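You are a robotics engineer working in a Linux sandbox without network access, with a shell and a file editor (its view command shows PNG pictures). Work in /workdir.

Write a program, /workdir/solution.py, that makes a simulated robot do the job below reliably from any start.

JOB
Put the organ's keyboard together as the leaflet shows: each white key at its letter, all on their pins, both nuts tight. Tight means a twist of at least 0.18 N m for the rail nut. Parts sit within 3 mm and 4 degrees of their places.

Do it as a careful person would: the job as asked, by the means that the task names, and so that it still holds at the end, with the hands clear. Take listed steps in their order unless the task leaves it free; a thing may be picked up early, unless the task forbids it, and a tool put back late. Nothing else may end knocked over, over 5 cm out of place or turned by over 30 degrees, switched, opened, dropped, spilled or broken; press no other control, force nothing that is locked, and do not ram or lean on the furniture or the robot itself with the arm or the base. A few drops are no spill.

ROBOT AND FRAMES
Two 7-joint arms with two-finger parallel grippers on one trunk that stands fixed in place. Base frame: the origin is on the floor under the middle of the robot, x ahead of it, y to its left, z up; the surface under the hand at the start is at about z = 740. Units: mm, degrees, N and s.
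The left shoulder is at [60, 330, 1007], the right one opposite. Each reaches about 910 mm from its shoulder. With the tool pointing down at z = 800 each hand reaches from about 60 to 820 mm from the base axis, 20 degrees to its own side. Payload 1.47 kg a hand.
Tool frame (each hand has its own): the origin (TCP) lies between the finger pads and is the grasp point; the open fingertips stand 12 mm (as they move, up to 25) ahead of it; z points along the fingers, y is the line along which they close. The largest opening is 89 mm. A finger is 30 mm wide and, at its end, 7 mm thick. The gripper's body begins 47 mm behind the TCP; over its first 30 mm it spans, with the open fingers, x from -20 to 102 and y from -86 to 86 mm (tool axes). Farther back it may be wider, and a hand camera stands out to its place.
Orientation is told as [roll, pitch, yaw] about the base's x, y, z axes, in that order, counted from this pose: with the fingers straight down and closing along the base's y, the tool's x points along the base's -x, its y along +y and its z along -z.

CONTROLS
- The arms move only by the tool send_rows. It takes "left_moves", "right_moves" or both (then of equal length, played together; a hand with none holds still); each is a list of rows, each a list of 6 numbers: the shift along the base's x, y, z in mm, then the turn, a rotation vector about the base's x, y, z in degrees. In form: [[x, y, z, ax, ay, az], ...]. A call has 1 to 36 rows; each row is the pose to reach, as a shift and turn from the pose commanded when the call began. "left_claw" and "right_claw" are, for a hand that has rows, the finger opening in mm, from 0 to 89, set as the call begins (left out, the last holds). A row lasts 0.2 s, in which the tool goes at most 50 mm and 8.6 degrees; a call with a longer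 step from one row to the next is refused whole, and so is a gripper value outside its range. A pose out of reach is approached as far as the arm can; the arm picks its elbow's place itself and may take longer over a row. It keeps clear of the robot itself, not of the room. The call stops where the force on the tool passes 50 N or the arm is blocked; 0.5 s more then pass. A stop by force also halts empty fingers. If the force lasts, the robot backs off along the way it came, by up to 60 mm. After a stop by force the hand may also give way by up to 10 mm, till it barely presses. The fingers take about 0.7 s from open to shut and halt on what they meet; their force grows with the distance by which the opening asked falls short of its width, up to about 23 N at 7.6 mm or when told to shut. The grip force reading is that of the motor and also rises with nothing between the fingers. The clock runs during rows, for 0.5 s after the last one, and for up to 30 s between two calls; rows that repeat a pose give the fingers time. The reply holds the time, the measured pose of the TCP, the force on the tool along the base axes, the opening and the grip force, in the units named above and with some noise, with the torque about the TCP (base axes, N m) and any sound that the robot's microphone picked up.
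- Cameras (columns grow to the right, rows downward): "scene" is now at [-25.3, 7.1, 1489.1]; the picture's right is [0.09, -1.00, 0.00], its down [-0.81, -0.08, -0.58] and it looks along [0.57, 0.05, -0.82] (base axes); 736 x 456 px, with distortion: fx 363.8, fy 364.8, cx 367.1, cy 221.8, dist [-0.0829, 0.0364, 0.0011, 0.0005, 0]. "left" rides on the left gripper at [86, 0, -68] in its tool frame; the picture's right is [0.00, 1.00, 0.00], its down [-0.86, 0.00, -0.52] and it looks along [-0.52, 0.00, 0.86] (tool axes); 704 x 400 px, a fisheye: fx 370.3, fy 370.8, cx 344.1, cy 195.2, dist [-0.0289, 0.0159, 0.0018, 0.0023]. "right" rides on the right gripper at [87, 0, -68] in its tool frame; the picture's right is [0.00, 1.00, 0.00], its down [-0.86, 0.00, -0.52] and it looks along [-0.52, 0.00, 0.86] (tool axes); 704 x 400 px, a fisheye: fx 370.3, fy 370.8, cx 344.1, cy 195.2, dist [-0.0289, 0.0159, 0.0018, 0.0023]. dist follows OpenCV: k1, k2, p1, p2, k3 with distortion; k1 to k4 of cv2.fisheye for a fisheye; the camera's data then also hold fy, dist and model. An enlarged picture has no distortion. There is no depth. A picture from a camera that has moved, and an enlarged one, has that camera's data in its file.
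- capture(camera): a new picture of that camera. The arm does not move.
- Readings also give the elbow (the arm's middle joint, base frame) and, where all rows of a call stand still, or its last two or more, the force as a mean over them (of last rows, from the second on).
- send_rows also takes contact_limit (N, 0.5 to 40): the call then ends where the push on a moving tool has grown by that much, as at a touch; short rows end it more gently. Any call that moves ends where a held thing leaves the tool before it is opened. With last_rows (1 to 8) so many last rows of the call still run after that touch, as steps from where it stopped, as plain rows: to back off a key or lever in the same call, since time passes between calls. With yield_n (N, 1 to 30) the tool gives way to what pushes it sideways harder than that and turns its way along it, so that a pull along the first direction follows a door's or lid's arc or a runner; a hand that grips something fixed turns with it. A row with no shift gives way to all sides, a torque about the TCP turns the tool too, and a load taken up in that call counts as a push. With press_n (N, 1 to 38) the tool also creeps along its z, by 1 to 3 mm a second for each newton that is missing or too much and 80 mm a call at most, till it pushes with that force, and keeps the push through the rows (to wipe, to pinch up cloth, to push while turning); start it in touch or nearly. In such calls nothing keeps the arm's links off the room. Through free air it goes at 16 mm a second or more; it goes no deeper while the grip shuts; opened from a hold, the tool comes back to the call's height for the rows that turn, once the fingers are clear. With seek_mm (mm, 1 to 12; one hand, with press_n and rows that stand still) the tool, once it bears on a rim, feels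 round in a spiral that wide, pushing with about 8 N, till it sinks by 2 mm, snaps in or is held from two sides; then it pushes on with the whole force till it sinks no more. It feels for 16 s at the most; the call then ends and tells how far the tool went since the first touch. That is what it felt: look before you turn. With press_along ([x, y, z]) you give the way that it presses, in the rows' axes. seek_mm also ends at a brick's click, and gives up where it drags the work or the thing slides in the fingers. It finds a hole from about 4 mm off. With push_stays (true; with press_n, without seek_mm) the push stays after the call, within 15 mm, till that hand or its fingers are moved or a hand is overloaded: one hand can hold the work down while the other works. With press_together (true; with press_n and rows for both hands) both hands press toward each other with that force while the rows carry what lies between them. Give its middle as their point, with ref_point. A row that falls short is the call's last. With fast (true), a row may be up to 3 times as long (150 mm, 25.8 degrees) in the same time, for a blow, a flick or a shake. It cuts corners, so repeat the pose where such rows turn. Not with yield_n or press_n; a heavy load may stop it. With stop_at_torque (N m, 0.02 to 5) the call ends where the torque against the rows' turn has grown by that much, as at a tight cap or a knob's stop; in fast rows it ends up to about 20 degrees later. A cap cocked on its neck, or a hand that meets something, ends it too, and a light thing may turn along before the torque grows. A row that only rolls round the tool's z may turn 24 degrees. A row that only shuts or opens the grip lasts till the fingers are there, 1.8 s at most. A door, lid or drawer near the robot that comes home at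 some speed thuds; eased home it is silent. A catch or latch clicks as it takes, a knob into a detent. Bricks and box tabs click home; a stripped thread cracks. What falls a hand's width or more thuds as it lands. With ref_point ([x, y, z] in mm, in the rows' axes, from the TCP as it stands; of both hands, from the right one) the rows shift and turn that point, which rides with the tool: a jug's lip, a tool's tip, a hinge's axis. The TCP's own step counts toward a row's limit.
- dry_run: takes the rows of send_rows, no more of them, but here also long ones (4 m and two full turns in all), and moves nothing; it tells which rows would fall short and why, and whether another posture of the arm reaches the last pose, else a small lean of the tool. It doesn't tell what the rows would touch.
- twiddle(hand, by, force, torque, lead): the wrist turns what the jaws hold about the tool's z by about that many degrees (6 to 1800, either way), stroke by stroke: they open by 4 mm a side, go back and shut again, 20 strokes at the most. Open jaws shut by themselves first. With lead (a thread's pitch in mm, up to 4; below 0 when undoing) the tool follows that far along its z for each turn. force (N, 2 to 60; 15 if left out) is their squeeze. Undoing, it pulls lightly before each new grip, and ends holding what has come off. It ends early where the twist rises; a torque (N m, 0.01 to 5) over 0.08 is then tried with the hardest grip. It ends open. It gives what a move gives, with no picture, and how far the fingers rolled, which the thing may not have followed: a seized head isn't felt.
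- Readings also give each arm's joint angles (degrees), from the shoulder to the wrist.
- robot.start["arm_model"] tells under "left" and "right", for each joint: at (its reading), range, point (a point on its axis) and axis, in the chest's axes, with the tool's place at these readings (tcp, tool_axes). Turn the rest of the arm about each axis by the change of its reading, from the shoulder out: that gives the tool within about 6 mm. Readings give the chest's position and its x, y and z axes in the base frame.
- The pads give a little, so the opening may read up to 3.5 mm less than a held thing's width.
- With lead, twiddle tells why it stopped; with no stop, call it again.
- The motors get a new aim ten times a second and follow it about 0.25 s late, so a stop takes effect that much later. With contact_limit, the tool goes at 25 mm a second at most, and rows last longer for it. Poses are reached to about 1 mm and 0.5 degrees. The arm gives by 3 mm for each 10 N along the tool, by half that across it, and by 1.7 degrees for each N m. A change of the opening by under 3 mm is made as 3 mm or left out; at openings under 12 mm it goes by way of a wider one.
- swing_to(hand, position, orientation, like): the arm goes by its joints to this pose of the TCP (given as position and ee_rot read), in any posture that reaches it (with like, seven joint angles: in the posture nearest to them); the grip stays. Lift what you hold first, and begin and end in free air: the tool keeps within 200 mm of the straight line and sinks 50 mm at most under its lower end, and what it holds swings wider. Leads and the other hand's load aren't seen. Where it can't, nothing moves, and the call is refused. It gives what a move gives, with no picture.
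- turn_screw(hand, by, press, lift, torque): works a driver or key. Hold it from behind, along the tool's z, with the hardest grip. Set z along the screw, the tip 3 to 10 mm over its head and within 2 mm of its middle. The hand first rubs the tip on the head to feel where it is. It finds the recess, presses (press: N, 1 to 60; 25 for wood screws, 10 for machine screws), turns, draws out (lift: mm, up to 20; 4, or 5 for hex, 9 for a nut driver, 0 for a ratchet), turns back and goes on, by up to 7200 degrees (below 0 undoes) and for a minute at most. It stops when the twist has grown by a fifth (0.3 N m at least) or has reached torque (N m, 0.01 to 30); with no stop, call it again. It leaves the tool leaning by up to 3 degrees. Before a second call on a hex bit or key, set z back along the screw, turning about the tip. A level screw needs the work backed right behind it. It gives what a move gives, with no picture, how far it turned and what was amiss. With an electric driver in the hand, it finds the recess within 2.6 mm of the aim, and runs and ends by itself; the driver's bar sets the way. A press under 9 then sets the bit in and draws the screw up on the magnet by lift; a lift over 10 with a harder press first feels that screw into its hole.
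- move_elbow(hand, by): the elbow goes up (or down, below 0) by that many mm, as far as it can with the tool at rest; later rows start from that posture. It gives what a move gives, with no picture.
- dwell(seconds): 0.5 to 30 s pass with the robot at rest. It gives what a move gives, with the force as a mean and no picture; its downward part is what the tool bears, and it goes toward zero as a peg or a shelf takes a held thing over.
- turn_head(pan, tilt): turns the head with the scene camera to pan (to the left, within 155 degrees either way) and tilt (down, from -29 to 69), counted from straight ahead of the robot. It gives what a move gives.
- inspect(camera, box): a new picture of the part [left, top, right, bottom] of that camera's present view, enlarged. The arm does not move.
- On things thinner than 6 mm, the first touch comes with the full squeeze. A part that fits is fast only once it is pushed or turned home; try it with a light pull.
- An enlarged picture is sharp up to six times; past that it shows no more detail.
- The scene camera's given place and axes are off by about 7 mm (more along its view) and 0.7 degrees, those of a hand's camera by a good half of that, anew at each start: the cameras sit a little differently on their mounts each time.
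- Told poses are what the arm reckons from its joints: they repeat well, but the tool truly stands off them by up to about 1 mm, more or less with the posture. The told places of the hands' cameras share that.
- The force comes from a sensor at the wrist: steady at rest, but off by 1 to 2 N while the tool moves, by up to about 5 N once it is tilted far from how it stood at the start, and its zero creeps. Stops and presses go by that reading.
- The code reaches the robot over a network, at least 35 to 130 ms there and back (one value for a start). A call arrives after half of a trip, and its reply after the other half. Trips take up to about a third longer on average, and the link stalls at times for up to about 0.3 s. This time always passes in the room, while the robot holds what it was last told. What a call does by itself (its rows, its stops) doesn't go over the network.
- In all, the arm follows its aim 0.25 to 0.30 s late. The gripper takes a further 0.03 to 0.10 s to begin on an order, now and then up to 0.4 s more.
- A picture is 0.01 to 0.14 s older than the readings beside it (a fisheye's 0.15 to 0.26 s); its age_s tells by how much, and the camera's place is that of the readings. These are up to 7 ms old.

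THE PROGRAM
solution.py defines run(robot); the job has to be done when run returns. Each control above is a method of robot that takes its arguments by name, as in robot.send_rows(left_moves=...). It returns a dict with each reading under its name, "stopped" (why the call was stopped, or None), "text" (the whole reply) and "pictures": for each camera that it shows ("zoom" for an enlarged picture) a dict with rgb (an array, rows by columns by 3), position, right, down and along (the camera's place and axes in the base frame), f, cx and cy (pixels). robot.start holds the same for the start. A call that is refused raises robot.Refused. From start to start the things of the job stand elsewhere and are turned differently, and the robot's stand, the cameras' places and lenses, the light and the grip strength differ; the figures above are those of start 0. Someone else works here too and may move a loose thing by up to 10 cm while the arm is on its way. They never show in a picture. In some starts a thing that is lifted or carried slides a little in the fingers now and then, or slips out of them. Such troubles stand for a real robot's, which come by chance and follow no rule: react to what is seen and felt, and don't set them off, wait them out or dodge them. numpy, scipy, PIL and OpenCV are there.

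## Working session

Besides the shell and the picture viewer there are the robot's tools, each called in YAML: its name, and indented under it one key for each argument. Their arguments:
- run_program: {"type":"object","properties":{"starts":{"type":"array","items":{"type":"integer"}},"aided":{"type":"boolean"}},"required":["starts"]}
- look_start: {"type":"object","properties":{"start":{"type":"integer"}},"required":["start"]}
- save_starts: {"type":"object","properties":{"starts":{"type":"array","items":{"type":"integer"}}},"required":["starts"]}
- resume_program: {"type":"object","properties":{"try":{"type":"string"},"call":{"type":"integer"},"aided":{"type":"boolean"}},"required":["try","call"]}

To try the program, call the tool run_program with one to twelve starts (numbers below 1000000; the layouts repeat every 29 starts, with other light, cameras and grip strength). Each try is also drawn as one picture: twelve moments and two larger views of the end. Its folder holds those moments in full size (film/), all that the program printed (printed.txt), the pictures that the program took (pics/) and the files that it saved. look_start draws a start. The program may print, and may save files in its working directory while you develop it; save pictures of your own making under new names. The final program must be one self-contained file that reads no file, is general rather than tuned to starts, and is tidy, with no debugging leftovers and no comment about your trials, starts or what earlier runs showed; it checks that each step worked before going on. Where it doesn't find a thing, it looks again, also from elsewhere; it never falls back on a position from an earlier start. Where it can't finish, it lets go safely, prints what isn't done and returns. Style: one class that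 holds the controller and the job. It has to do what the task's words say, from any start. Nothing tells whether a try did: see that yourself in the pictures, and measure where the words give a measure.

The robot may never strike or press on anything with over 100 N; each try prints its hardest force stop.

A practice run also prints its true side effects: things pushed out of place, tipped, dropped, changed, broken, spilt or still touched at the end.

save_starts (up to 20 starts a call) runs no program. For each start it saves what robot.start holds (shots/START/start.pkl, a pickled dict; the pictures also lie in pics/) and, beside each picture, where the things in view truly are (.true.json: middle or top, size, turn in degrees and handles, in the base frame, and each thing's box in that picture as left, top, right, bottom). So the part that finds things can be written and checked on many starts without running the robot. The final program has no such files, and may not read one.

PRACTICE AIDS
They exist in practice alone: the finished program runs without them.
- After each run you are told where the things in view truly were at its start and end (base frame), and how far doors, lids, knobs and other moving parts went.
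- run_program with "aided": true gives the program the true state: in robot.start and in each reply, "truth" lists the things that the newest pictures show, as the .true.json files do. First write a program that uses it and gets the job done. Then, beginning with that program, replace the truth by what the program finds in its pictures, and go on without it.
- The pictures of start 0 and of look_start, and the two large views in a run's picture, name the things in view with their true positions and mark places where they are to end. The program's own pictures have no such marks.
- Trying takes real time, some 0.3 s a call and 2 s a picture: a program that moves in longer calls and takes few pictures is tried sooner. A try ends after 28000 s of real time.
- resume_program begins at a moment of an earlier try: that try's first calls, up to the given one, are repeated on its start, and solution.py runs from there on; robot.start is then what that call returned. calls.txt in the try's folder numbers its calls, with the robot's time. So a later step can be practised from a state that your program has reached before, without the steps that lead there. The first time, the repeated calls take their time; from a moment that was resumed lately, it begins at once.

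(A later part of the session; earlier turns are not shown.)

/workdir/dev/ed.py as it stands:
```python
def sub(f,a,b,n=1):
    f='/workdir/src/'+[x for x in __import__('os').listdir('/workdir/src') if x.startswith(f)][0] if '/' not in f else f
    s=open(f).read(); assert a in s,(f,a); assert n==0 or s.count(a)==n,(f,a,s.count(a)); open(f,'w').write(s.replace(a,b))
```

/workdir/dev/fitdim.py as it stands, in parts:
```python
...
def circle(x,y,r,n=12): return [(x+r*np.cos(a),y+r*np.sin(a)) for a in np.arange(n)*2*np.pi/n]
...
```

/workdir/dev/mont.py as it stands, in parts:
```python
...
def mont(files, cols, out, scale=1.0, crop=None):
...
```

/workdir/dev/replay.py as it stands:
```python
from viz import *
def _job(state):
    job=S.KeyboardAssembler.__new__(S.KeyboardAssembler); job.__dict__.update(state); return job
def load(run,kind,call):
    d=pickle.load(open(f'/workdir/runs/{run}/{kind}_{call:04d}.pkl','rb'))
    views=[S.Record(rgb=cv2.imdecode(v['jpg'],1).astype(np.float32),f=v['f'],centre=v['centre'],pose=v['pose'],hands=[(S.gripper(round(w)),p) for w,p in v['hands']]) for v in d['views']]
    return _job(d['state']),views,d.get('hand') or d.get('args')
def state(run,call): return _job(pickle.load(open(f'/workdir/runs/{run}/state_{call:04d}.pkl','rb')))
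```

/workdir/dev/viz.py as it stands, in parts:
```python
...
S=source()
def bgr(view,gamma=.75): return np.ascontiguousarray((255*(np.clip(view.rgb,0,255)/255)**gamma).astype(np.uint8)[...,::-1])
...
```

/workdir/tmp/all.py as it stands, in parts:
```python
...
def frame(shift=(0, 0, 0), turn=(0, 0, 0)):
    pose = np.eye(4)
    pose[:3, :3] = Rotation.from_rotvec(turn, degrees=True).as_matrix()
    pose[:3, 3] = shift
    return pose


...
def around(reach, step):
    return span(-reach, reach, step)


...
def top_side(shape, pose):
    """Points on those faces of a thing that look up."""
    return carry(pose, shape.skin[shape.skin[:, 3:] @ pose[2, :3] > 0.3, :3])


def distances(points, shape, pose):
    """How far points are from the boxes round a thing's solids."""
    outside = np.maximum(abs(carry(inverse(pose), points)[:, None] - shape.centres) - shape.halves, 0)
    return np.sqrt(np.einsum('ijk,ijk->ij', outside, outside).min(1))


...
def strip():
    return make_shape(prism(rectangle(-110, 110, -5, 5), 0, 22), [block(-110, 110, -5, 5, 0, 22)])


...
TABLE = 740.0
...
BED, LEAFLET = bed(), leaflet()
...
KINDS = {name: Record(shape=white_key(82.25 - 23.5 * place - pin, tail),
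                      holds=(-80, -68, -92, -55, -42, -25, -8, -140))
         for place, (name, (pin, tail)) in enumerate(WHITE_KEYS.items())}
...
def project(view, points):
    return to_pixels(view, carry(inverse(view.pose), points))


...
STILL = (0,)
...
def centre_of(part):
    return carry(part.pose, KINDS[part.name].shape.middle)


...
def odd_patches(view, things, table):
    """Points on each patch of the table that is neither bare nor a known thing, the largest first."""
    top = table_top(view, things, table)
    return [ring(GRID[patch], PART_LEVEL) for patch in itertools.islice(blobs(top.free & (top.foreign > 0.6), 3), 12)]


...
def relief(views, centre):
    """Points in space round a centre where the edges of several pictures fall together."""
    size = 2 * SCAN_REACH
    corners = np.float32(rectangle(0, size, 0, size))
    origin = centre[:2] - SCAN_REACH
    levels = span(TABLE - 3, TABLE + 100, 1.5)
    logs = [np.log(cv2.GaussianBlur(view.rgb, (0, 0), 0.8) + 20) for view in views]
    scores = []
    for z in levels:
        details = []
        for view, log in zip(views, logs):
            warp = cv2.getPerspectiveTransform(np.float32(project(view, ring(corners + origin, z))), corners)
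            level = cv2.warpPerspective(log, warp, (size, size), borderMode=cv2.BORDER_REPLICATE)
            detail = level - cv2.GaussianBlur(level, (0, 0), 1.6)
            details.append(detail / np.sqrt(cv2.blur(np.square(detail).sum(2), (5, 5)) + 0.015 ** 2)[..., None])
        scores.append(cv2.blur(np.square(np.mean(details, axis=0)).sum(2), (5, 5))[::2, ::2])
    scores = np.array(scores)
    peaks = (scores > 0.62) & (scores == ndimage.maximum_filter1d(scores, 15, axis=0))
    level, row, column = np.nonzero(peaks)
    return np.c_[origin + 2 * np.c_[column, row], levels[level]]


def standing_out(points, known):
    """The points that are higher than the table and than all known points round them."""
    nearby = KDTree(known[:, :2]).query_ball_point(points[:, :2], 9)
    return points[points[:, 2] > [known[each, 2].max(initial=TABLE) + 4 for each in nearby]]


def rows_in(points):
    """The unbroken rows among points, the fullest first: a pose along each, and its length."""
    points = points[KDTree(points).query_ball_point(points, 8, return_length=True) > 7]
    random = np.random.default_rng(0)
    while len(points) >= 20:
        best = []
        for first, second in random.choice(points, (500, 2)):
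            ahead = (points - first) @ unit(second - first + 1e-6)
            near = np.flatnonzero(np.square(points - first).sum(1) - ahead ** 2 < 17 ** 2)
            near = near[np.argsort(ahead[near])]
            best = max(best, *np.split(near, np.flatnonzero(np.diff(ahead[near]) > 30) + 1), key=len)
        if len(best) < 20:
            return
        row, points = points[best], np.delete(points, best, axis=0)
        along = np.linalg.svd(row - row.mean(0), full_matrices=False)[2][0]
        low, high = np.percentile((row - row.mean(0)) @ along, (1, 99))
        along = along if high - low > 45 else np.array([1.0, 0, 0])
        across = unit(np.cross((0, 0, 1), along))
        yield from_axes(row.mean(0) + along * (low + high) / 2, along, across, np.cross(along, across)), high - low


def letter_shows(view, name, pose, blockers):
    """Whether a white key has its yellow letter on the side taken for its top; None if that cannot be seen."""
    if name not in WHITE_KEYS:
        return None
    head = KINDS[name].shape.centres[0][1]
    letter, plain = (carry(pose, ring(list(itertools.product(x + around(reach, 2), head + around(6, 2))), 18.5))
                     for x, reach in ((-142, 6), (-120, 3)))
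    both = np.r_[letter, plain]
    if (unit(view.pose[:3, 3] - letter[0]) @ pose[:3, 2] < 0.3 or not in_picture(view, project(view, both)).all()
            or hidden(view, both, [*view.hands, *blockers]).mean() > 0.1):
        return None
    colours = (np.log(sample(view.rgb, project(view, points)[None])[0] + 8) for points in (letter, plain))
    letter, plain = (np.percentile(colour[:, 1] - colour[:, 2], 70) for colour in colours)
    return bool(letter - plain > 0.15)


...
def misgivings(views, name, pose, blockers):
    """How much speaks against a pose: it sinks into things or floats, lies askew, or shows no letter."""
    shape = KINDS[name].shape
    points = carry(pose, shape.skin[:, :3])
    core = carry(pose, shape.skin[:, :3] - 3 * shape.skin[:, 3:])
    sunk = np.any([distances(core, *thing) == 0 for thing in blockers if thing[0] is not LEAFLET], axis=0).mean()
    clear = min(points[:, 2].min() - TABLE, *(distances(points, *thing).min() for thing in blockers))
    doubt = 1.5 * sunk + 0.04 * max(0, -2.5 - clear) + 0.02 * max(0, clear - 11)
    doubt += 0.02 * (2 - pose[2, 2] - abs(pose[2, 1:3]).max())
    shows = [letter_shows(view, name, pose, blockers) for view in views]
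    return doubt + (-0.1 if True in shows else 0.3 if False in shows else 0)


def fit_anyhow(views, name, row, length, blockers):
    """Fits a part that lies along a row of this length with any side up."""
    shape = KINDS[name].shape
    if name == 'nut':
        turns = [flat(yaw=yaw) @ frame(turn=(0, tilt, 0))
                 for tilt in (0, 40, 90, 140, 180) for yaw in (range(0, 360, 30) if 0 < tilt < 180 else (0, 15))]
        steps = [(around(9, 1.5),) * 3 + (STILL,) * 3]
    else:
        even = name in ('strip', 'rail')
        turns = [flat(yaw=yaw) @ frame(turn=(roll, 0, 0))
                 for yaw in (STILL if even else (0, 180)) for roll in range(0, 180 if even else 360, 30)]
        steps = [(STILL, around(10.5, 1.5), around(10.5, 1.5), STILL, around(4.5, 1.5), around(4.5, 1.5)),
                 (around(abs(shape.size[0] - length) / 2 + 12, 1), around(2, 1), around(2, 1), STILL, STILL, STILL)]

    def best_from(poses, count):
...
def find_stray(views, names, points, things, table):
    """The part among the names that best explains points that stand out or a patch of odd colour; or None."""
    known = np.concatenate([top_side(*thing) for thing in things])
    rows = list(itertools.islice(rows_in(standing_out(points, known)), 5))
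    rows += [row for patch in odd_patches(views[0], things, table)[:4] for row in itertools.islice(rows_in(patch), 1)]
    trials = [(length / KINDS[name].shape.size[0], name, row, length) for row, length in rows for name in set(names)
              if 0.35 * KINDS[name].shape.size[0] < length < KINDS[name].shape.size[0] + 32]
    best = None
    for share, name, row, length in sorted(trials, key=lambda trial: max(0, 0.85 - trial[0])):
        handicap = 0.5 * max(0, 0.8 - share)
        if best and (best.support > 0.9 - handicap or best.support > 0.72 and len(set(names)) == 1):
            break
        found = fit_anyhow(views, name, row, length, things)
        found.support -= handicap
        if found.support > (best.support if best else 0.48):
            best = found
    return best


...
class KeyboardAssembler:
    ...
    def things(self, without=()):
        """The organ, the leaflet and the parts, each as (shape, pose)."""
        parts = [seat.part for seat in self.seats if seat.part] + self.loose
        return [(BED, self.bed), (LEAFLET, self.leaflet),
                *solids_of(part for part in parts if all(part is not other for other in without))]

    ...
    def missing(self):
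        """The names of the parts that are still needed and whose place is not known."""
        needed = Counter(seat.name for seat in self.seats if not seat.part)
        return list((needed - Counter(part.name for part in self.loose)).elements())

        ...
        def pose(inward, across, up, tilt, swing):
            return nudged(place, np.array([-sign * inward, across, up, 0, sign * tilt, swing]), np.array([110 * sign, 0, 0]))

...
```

View /workdir/tmp/a.jpg

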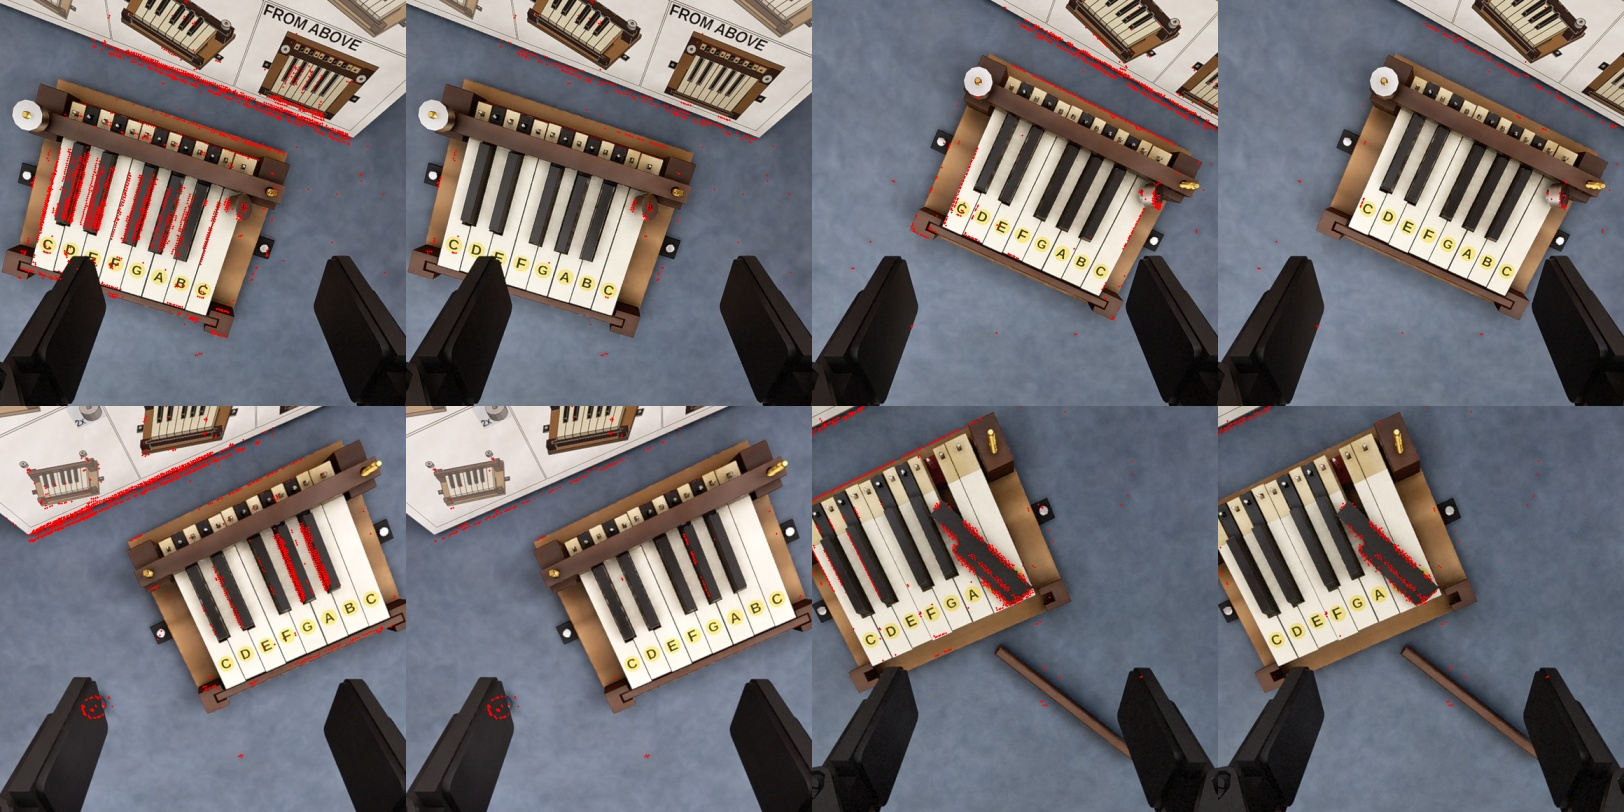

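```bash
cd /workdir/dev && python3 - <<'EOF'
from ed import sub
sub('d_s',"""    return np.c_[origin + 2 * np.c_[column, row], levels[level]]
""","""    points, scores = np.c_[origin + 2 * np.c_[column, row], levels[level]], scores[peaks]
    on_same_ray = (KDTree(pixels).query_ball_point(pixels, 2.5) for pixels in (project(view, points) for view in views))
    rivals = np.max([[scores[each].max() for each in groups] for groups in on_same_ray], axis=0)
    return points[scores > rivals - 0.1]
""")
sub('d_s',"""        along = along if high - low > 45 else np.array([1.0, 0, 0])
""","")
sub('d_s','''def letter_shows(''','''def knots_in(points):
    """The clusters of a nut's size among points, the fullest first: a pose at each, and its length."""
    while len(points) and len(near := max(KDTree(points).query_ball_point(points, 20), key=len)) >= 8:
        yield frame(points[near].mean(0)), KINDS['nut'].shape.size[0]
        points = np.delete(points, near, axis=0)


def letter_shows(''')
sub('d_s',"""    sunk = np.any([distances(core, *thing) == 0 for thing in blockers if thing[0] is not LEAFLET], axis=0).mean()
    clear = min(points[:, 2].min() - TABLE, *(distances(points, *thing).min() for thing in blockers))
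""","""    supports = [thing for thing in blockers if thing[0] is not LEAFLET]
    sunk = np.any([distances(core, *thing) == 0 for thing in supports], axis=0).mean()
    clear = min(points[:, 2].min() - TABLE, *(distances(points, *thing).min() for thing in supports))
""")
sub('d_s',"steps = [(around(9, 1.5),) * 3 + (STILL,) * 3]","steps = [(around(10.5, 1.5),) * 3 + (STILL,) * 3]")
sub('d_s',"""    known = np.concatenate([top_side(*thing) for thing in things])
    rows = list(itertools.islice(rows_in(standing_out(points, known)), 5))
    rows += [row for patch in odd_patches(views[0], things, table)[:4] for row in itertools.islice(rows_in(patch), 1)]
    trials = [(length / KINDS[name].shape.size[0], name, row, length) for row, length in rows for name in set(names)
              if 0.35 * KINDS[name].shape.size[0] < length < KINDS[name].shape.size[0] + 32]
""","""    known = np.concatenate([top_side(*thing) for thing in things])
    clouds = [(standing_out(points, known), 5), *((patch, 1) for patch in odd_patches(views[0], things, table)[:4])]
    trials = []
    for name, (cloud, count) in itertools.product(sorted(set(names)), clouds):
        size, rows = KINDS[name].shape.size[0], (knots_in if name == 'nut' else rows_in)(cloud)
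        trials += [(length / size, name, row, length) for row, length in itertools.islice(rows, count)
                   if 0.35 * size < length < size + 32]
""")
EOF
cat > s5.py <<'EOF'
from replay import *
import re
old=S.fit_anyhow
def fa(*a):
    r=old(*a); log.append((round(a[3]),round(float(r.support),2))); return r
S.fit_anyhow=fa
for run in sys.argv[1:]:
  lines={int(l[1:l.index(' ')]):l.split('found ')[1].strip() for l in open(f'/workdir/runs/{run}/log.txt') if 'SCAN' in l}
  for call,was in lines.items():
    if 1000<call<1270: continue
    j,views,(centre,)=load(run,'scan',call); log=[]; t=time.time()
    if not j.missing(): continue
    b=S.find_stray(views,j.missing(),S.relief(views,centre),j.things(),j.table)
    print(run[4:],call,log,b and (b.name,S.centre_of(b).round().astype(int).tolist(),b.pose[2,:3].round(1).tolist(),round(float(b.support),2)),f'{time.time()-t:.0f}s | was',was.replace(' missing []',''),flush=True)
EOF
(python3 s5.py 027_start6 026_start4 026_start17 026_start16 > /tmp/m1.txt 2>&1 &) ; python3 s5.py 027_start10 025_start0 026_start3; sleep 100; cat /tmp/m1.txt
```

```text
start10 77 [(173, 0.73)] ('D', [634, 200, 770], [-0.0, -0.0, -1.0], 0.73) 19s | was D[634, 200, 770]up[ 0. -0. -1.]0.73
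start10 112 [(178, 0.67)] ('D', [421, -121, 751], [-0.1, 1.0, 0.1], 0.67) 21s | was D[421, -120, 750]up[-0.   1.  -0.1]0.67
start10 266 [(170, 0.68), (108, 0.26)] ('A', [622, 93, 770], [-0.0, 0.0, -1.0], 0.68) 38s | was A[622, 93, 770]up[-0.  0. -1.]0.68
start10 305 [(178, 0.68)] ('A', [420, -121, 750], [-0.0, 1.0, 0.0], 0.68) 20s | was A[420, -121, 750]up[-0.  1.  0.]0.68
start10 358 [(178, 0.86)] ('A', [421, -132, 749], [0.0, 0.0, 1.0], 0.86) 21s | was A[421, -132, 749]0.86
start10 483 [(115, 0.75)] ('black', [669, 197, 794], [0.0, -0.0, 1.0], 0.75) 17s | was black[669, 197, 794]up[ 0. -0.  1.]0.75
start10 590 [(97, 0.68), (74, -0.09)] ('black', [637, 91, 785], [-0.0, -1.0, 0.1], 0.68) 29s | was black[637, 91, 785]up[-0. -1.  0.]0.67
start10 610 [] None 3s | was black[471, 37, 757]up[ 0.2 -1.   0. ]0.79
start10 645 [(86, 0.68)] ('black', [461, -119, 754], [0.0, 0.0, 1.0], 0.64) 16s | was black[461, -119, 754]0.52
start10 669 [(120, 0.8)] ('black', [443, -116, 746], [0.0, -1.0, -0.0], 0.8) 15s | was black[443, -116, 746]up[ 0. -1. -0.]0.80
start10 743 [(220, 0.8)] ('strip', [491, 111, 745], [0.0, -1.0, 0.0], 0.8) 7s | was strip[491, 111, 745]up[0. 1. 0.]0.80
start10 811 [(230, 0.91)] ('rail', [755, 450, 746], [0.0, 0.0, 1.0], 0.91) 7s | was rail[755, 450, 746]0.91
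start10 830 [(130, 0.79)] ('rail', [679, 167, 796], [0.0, 0.0, 1.0], 0.65) 9s | was rail[679, 167, 796]up[-0. -0.  1.]0.79
start10 894 [(25, 0.33), (25, 0.34), (25, 0.22), (25, 0.37), (25, 0.19)] None 45s | was missing ['nut']
start10 913 [(25, -0.63), (25, 0.53), (25, -0.41), (25, -0.06), (25, 0.23)] ('nut', [854, 61, 756], [1.0, -0.0, 0.0], 0.53) 24s | was nut[836, 54, 816]up[ 1. -0. -0.]0.56
start10 923 [(25, -0.08)] None 10s | was missing ['nut']
start10 934 [(25, 0.35), (25, 0.04), (25, 0.0), (25, 0.0), (25, 0.37), (25, 0.21), (25, 0.26), (25, 0.15), (25, 0.78)] ('nut', [728, 8, 756], [0.7, -0.0, 0.7], 0.78) 57s | was missing ['nut']
start10 942 [(25, 0.0), (25, 0.0), (25, 0.0), (25, 0.0), (25, 0.0)] None 6s | was missing ['nut']
start10 950 [(25, 0.0), (25, 0.27), (25, 0.41), (25, 0.17), (25, 0.0), (25, 0.59), (25, 0.48)] ('nut', [987, -30, 751], [1.0, -0.0, -0.1], 0.59) 41s | was missing ['nut']
start10 969 [(25, -0.13), (25, -0.58), (25, -0.1), (25, 0.23), (25, 0.26)] None 41s | was missing ['nut']
start10 980 [(25, 0.0), (25, 0.37), (25, 0.0), (25, 0.07), (25, 0.0), (25, 0.16), (25, 0.32), (25, 0.26)] None 37s | was missing ['nut']
start10 988 [(25, 0.0), (25, 0.0), (25, 0.0), (25, 0.0), (25, -0.64), (25, 0.57)] ('nut', [1013, -31, 752], [1.0, 0.0, -0.1], 0.57) 17s | was missing ['nut']
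start10 1273 [(25, 0.0), (25, 0.0), (25, 0.0), (25, 0.53), (25, 0.0), (25, 0.58)] ('nut', [1011, -36, 751], [1.0, -0.0, 0.0], 0.58) 13s | was nut[1012, -36, 755]up[ 1. -0.  0.]0.65
start0 107 [(161, 0.97)] ('E', [462, 109, 749], [0.0, 0.0, 1.0], 0.97) 19s | was E[462, 109, 749]0.97
start0 304 [(111, 0.81)] ('black', [565, 235, 754], [0.0, 0.0, 1.0], 0.81) 15s | was black[565, 235, 754]0.82
start0 520 [(25, 0.77)] ('nut', [694, -398, 748], [0.0, 0.0, 1.0], 0.77) 10s | was nut[694, -398, 748]0.77
start3 445 [(255, 0.83)] ('rail', [794, 198, 746], [0.0, 0.0, 1.0], 0.83) 7s | was rail[794, 198, 746]0.83
start3 507 [(25, 0.78)] ('nut', [460, -119, 748], [0.0, 0.0, 1.0], 0.78) 12s | was nut[460, -119, 748]0.78
Still running in the background as job /tmp/bash_jobs.1000/7848f803f76e (pid 6178).
```

```bash
cd /workdir/dev && sleep 120; cat /tmp/m1.txt | cut -c1-200; cat > n3.py <<'EOF'
from replay import *
ims=[]
for run,call,at in (('027_start10',934,(728,8,756)),('027_start10',913,(854,61,756)),('027_start10',950,(987,-30,751)),('027_start10',1273,(1011,-36,751)),('027_start10',610,(471,37,757))):
    j,views,(centre,)=load(run,'scan',call); at=np.array(at,float)
    for v in views[:2]:
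        c=S.project(v,at).astype(int); im=cv2.copyMakeBorder(bgr(v,.7),200,200,200,200,0); cv2.circle(im,(c+200).tolist(),22,(0,255,0),1)
        if call==610:
            P=S.standing_out(S.relief(views,centre),np.concatenate([S.top_side(*t) for t in j.things()]))
            for u in S.project(v,P): im[int(u[1])+200,int(u[0])+200]=(0,0,255)
        ims.append(cv2.resize(im[c[1]+110:c[1]+290,c[0]+110:c[0]+290],None,fx=1.7,fy=1.7))
mont(ims[::2]+ims[1::2],5,'/workdir/tmp/a.jpg')
EOF
python3 n3.py
```

```text
start6 81 [(172, 0.96)] ('D', [569, -2, 767], [0.2, 0.0, 1.0], 0.96) 20s | was D[569, -2, 767]up[0.2 0.  1. ]0.96
start6 220 [(173, 0.74)] ('A', [636, -93, 770], [-0.0, 1.0, -0.0], 0.74) 22s | was A[636, -93, 770]up[-0.  1. -0.]0.74
start6 371 [(117, 0.68)] ('black', [648, -9, 793], [0.0, -0.0, 1.0], 0.68) 15s | was black[648, -9, 793]up[ 0. -0.  1.]0.68
start6 458 [(116, 0.81)] ('black', [661, -71, 804], [0.0, -0.0, 1.0], 0.81) 17s | was black[661, -71, 804]up[ 0. -0.  1.]0.81
start6 473 [(111, 0.78)] ('black', [661, -56, 794], [0.0, -0.5, 0.8], 0.78) 15s | was black[661, -56, 794]up[ 0.  -0.5  0.8]0.78
start6 536 [(223, 0.8)] ('strip', [473, -47, 745], [0.0, -1.0, 0.1], 0.8) 7s | was strip[473, -47, 745]up[ 0.  -1.   0.1]0.81
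start6 608 [(254, 0.9)] ('rail', [751, 296, 746], [0.0, 0.0, 1.0], 0.9) 7s | was rail[751, 296, 746]0.90
start6 631 [(248, 0.8)] ('rail', [722, -72, 793], [0.0, 0.8, 0.5], 0.8) 9s | was rail[723, -72, 792]up[-0.  -0.8  0.5]0.81
start6 656 [(250, 0.75)] ('rail', [462, -119, 749], [-0.0, -1.0, 0.0], 0.75) 9s | was rail[462, -119, 749]up[-0. -1.  0.]0.76
start6 678 [(252, 0.79)] ('rail', [458, -121, 749], [-0.0, -1.0, 0.0], 0.79) 9s | was rail[458, -121, 748]up[-0. -1.  0.]0.79
start6 752 [(25, 0.68), (25, 0.32), (25, 0.28), (25, 0.35), (25, 0.0)] ('nut', [614, 204, 749], [0.0, 0.0, -1.0], 0.68) 36s | was nut[614, 204, 749]up[ 0.  0. -1.]0.69
start6 877 [(25, 0.8)] ('nut', [439, 119, 748], [0.0, 0.0, 1.0], 0.8) 10s | was nut[439, 119, 748]0.80
start6 898 [(25, 0.49), (25, 0.39), (25, 0.4), (25, 0.84)] ('nut', [702, -139, 791], [0.7, -0.0, 0.7], 0.84) 37s | was missing ['nut']
start6 917 [(25, 0.29), (25, 0.43), (25, 0.78)] ('nut', [702, -139, 791], [0.7, 0.0, 0.7], 0.78) 28s | was missing ['nut']
start6 925 [(25, 0.46), (25, 0.45), (25, -0.01), (25, 0.37), (25, 0.12), (25, 0.25), (25, 0.41)] None 62s | was missing ['nut']
start6 933 [(25, 0.41), (25, 0.07), (25, 0.42), (25, 0.29), (25, 0.0), (25, 0.29), (25, 0.42)] None 58s | was missing ['nut']
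start6 952 [(25, 0.39), (25, 0.45), (25, 0.13), (25, 0.17), (25, 0.31), (25, 0.34), (25, 0.43)] None 66s | was missing ['nut']
start4 329 [(118, 0.7), (115, 0.7)] ('black', [460, -118, 754], [0.0, 0.0, 1.0], 0.7) 31s | was black[460, -118, 754]0.70
start4 661 [(25, 0.59), (25, 0.04), (25, 0.36), (25, -0.34), (25, 0.42), (25, 0.26), (25, 0.59), (25, -0.07), (25, 0.18)] ('nut', [879, -321, 752], [1.0, -0.0, -0.0], 0.59) 69s | was nut[879, -321, 75
start4 673 [(25, 0.83)] ('nut', [870, -314, 751], [0.7, -0.0, 0.7], 0.83) 10s | was nut[870, -314, 751]up[ 0.7 -0.   0.7]0.83
start4 685 [(25, 0.72)] ('nut', [879, -293, 748], [0.0, 0.0, 1.0], 0.72) 10s | was nut[879, -293, 748]0.72
start17 127 [(174, 0.88)] ('F', [715, -506, 749], [0.0, 0.0, 1.0], 0.88) 18s | was F[715, -506, 749]0.88
start17 195 [(172, 0.88)] ('A', [549, -287, 749], [0.0, 0.0, 1.0], 0.88) 19s | was A[549, -287, 749]0.88
start17 303 [(119, 0.71), (114, 0.7)] ('black', [572, 185, 754], [0.0, 0.0, 1.0], 0.71) 30s | was black[572, 185, 754]0.70
start17 345 [(120, 0.73)] ('black', [460, 122, 754], [0.0, 0.0, 1.0], 0.73) 14s | was black[460, 122, 754]0.73
start17 365 [(118, 0.72)] ('black', [461, 120, 754], [0.0, 0.0, 1.0], 0.72) 13s | was black[461, 120, 754]0.74
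start17 423 [(127, 0.68), (113, 0.68), (59, 0.35)] ('black', [737, -236, 754], [0.0, 0.0, 1.0], 0.68) 37s | was black[737, -236, 754]0.68
start17 559 [(25, 0.75)] ('nut', [864, -452, 748], [0.0, 0.0, 1.0], 0.75) 10s | was nut[864, -452, 748]0.75
start17 683 [(25, 0.76)] ('nut', [460, -119, 748], [0.0, 0.0, 1.0], 0.76) 10s | was nut[460, -119, 748]0.76
start16 75 [(174, 0.88)] ('D', [352, 426, 749], [0.0, 0.0, 1.0], 0.88) 17s | was D[352, 426, 749]0.89
```

```bash
cd /workdir; wc -l src/*; cat src/d_strays*
```

```text
   91 src/a_geometry.py
  248 src/b_models.py
  168 src/c_vision.py
  201 src/d_finding.py
  176 src/d_strays.py
  146 src/e_plan.py
  830 src/f_job.py
 1860 total


# ---------------------------------------------------------------- finding parts that lie anyhow

SCAN_REACH = 190


def relief(views, centre):
    """Points in space round a centre where the edges of several pictures fall together."""
    size = 2 * SCAN_REACH
    corners = np.float32(rectangle(0, size, 0, size))
    origin = centre[:2] - SCAN_REACH
    levels = span(TABLE - 3, TABLE + 100, 1.5)
    logs = [np.log(cv2.GaussianBlur(view.rgb, (0, 0), 0.8) + 20) for view in views]
    scores = []
    for z in levels:
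        details = []
        for view, log in zip(views, logs):
            warp = cv2.getPerspectiveTransform(np.float32(project(view, ring(corners + origin, z))), corners)
            level = cv2.warpPerspective(log, warp, (size, size), borderMode=cv2.BORDER_REPLICATE)
            detail = level - cv2.GaussianBlur(level, (0, 0), 1.6)
            details.append(detail / np.sqrt(cv2.blur(np.square(detail).sum(2), (5, 5)) + 0.015 ** 2)[..., None])
        scores.append(cv2.blur(np.square(np.mean(details, axis=0)).sum(2), (5, 5))[::2, ::2])
    scores = np.array(scores)
    peaks = (scores > 0.62) & (scores == ndimage.maximum_filter1d(scores, 15, axis=0))
    level, row, column = np.nonzero(peaks)
    points, scores = np.c_[origin + 2 * np.c_[column, row], levels[level]], scores[peaks]
    on_same_ray = (KDTree(pixels).query_ball_point(pixels, 2.5) for pixels in (project(view, points) for view in views))
    rivals = np.max([[scores[each].max() for each in groups] for groups in on_same_ray], axis=0)
    return points[scores > rivals - 0.1]


def standing_out(points, known):
    """The points that are higher than the table and than all known points round them."""
    nearby = KDTree(known[:, :2]).query_ball_point(points[:, :2], 9)
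    return points[points[:, 2] > [known[each, 2].max(initial=TABLE) + 4 for each in nearby]]


def rows_in(points):
    """The unbroken rows among points, the fullest first: a pose along each, and its length."""
    points = points[KDTree(points).query_ball_point(points, 8, return_length=True) > 7]
    random = np.random.default_rng(0)
    while len(points) >= 20:
        best = []
        for first, second in random.choice(points, (500, 2)):
            ahead = (points - first) @ unit(second - first + 1e-6)
            near = np.flatnonzero(np.square(points - first).sum(1) - ahead ** 2 < 17 ** 2)
            near = near[np.argsort(ahead[near])]
            best = max(best, *np.split(near, np.flatnonzero(np.diff(ahead[near]) > 30) + 1), key=len)
        if len(best) < 20:
            return
        row, points = points[best], np.delete(points, best, axis=0)
        along = np.linalg.svd(row - row.mean(0), full_matrices=False)[2][0]
        low, high = np.percentile((row - row.mean(0)) @ along, (1, 99))
        across = unit(np.cross((0, 0, 1), along))
        yield from_axes(row.mean(0) + along * (low + high) / 2, along, across, np.cross(along, across)), high - low


def knots_in(points):
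    """The clusters of a nut's size among points, the fullest first: a pose at each, and its length."""
    while len(points) and len(near := max(KDTree(points).query_ball_point(points, 20), key=len)) >= 8:
        yield frame(points[near].mean(0)), KINDS['nut'].shape.size[0]
        points = np.delete(points, near, axis=0)


def letter_shows(view, name, pose, blockers):
    """Whether a white key has its yellow letter on the side taken for its top; None if that cannot be seen."""
    if name not in WHITE_KEYS:
        return None
    head = KINDS[name].shape.centres[0][1]
    letter, plain = (carry(pose, ring(list(itertools.product(x + around(reach, 2), head + around(6, 2))), 18.5))
                     for x, reach in ((-142, 6), (-120, 3)))
    both = np.r_[letter, plain]
    if (unit(view.pose[:3, 3] - letter[0]) @ pose[:3, 2] < 0.3 or not in_picture(view, project(view, both)).all()
            or hidden(view, both, [*view.hands, *blockers]).mean() > 0.1):
        return None
    colours = (np.log(sample(view.rgb, project(view, points)[None])[0] + 8) for points in (letter, plain))
    letter, plain = (np.percentile(colour[:, 1] - colour[:, 2], 70) for colour in colours)
    return bool(letter - plain > 0.15)


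def plainest(name, pose):
    """The plainest of the poses that pictures cannot tell from this one."""
    if name in ('strip', 'rail') and pose[2, 2] < 0:
        pose = nudged(pose, np.array([0, 0, 0, 180, 0, 0]), KINDS[name].shape.middle)
    if name == 'nut' and abs(pose[2, 2]) < 0.97:
        return pose @ flat(yaw=np.degrees(np.arctan2(pose[2, 1], pose[2, 0])))
    middle = carry(pose, KINDS[name].shape.middle)
    if pose[2, 2] > 0.97 and abs(pose[2, 0]) < 0.03 + (name == 'nut') and middle[2] < TABLE + KINDS[name].shape.middle[2] + 3:
        return flat(*middle[:2], TABLE, yaw_of(pose)) @ frame(-KINDS[name].shape.middle * (1, 1, 0))
    return pose


def agreement(views, shape, pose, blockers):
    """The support for a pose when each picture may be off by a little."""
    fits = [fit([view], shape, pose, blockers, np.repeat((0.5, 0.1), 3), (2, 2)) for view in views]
    return np.average([each.support for each in fits], weights=[each.seen + 1e-6 for each in fits])


def refit(views, part, blockers):
    """Fits a part anew close to its last pose, whichever side is up."""
    shape, pose = KINDS[part.name].shape, part.pose
    for offsets in ((around(3, 1.5), around(4.5, 1.5), around(4.5, 1.5), STILL, STILL, STILL),
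                    (around(8, 1), STILL, STILL, STILL, STILL, STILL)):
        pose = search(views, shape, pose, blockers, offsets)
    found = fit(views, shape, pose, blockers, (2, 2, 1, 1, 0.7, 2), (4, 3, 3, 2, 2), part.pose)
    return Record(name=part.name, pose=plainest(part.name, found.pose), seen=found.seen,
                  support=agreement(views, shape, found.pose, blockers))


def misgivings(views, name, pose, blockers):
    """How much speaks against a pose: it sinks into things or floats, lies askew, or shows no letter."""
    shape = KINDS[name].shape
    points = carry(pose, shape.skin[:, :3])
    core = carry(pose, shape.skin[:, :3] - 3 * shape.skin[:, 3:])
    supports = [thing for thing in blockers if thing[0] is not LEAFLET]
    sunk = np.any([distances(core, *thing) == 0 for thing in supports], axis=0).mean()
    clear = min(points[:, 2].min() - TABLE, *(distances(points, *thing).min() for thing in supports))
    doubt = 1.5 * sunk + 0.04 * max(0, -2.5 - clear) + 0.02 * max(0, clear - 11)
    doubt += 0.02 * (2 - pose[2, 2] - abs(pose[2, 1:3]).max())
    shows = [letter_shows(view, name, pose, blockers) for view in views]
    return doubt + (-0.1 if True in shows else 0.3 if False in shows else 0)


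def fit_anyhow(views, name, row, length, blockers):
    """Fits a part that lies along a row of this length with any side up."""
    shape = KINDS[name].shape
    if name == 'nut':
        turns = [flat(yaw=yaw) @ frame(turn=(0, tilt, 0))
                 for tilt in (0, 40, 90, 140, 180) for yaw in (range(0, 360, 30) if 0 < tilt < 180 else (0, 15))]
        steps = [(around(10.5, 1.5),) * 3 + (STILL,) * 3]
    else:
        even = name in ('strip', 'rail')
        turns = [flat(yaw=yaw) @ frame(turn=(roll, 0, 0))
                 for yaw in (STILL if even else (0, 180)) for roll in range(0, 180 if even else 360, 30)]
        steps = [(STILL, around(10.5, 1.5), around(10.5, 1.5), STILL, around(4.5, 1.5), around(4.5, 1.5)),
                 (around(abs(shape.size[0] - length) / 2 + 12, 1), around(2, 1), around(2, 1), STILL, STILL, STILL)]

    def best_from(poses, count):
        fits = [fit(views, shape, pose, blockers, np.repeat((4, 8), 3), (4, 3, 3, 2, 2)) for pose in poses]
        fits = sorted((each for each in fits if each.seen > 0.5 * len(shape.points)), key=lambda each: -each.support)
        for each in fits[:count]:
            each.support = agreement(views, shape, each.pose, blockers) - misgivings(views, name, each.pose, blockers)
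        return sorted(fits[:count], key=lambda each: -each.support)

    poses = [raised(row, -5) @ turn @ frame(-shape.middle) for turn in turns]
    for offsets in steps:
        poses = [search(views[:3], shape, pose, blockers, offsets) for pose in poses]
    fits = best_from(poses, 8)
    for found in [each for each in fits[:3] if each.support > max(0.2, fits[0].support - 0.15)]:
        sights = unit(np.mean([view.pose[:3, 3] for view in views], axis=0) - carry(found.pose, shape.middle))
        fits += best_from([shifted(found.pose, nearer * sights) for nearer in (-7, -3.5, 3.5, 7)]
                          + [nudged(found.pose, np.array([0, 0, 0, roll, 0, 0]), shape.middle) for roll in (-15, 15)], 2)
    best = max(fits, key=lambda each: each.support, default=Record(pose=row, support=0))
    return Record(name=name, pose=plainest(name, best.pose), support=best.support)


def find_stray(views, names, points, things, table):
    """The part among the names that best explains points that stand out or a patch of odd colour; or None."""
    known = np.concatenate([top_side(*thing) for thing in things])
    clouds = [(standing_out(points, known), 5), *((patch, 1) for patch in odd_patches(views[0], things, table)[:4])]
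    trials = []
    for name, (cloud, count) in itertools.product(sorted(set(names)), clouds):
        size, rows = KINDS[name].shape.size[0], (knots_in if name == 'nut' else rows_in)(cloud)
        trials += [(length / size, name, row, length) for row, length in itertools.islice(rows, count)
                   if 0.35 * size < length < size + 32]
    best = None
    for share, name, row, length in sorted(trials, key=lambda trial: max(0, 0.85 - trial[0])):
        handicap = 0.5 * max(0, 0.8 - share)
        if best and (best.support > 0.9 - handicap or best.support > 0.72 and len(set(names)) == 1):
            break
        found = fit_anyhow(views, name, row, length, things)
        found.support -= handicap
        if found.support > (best.support if best else 0.48):
            best = found
    return best
```

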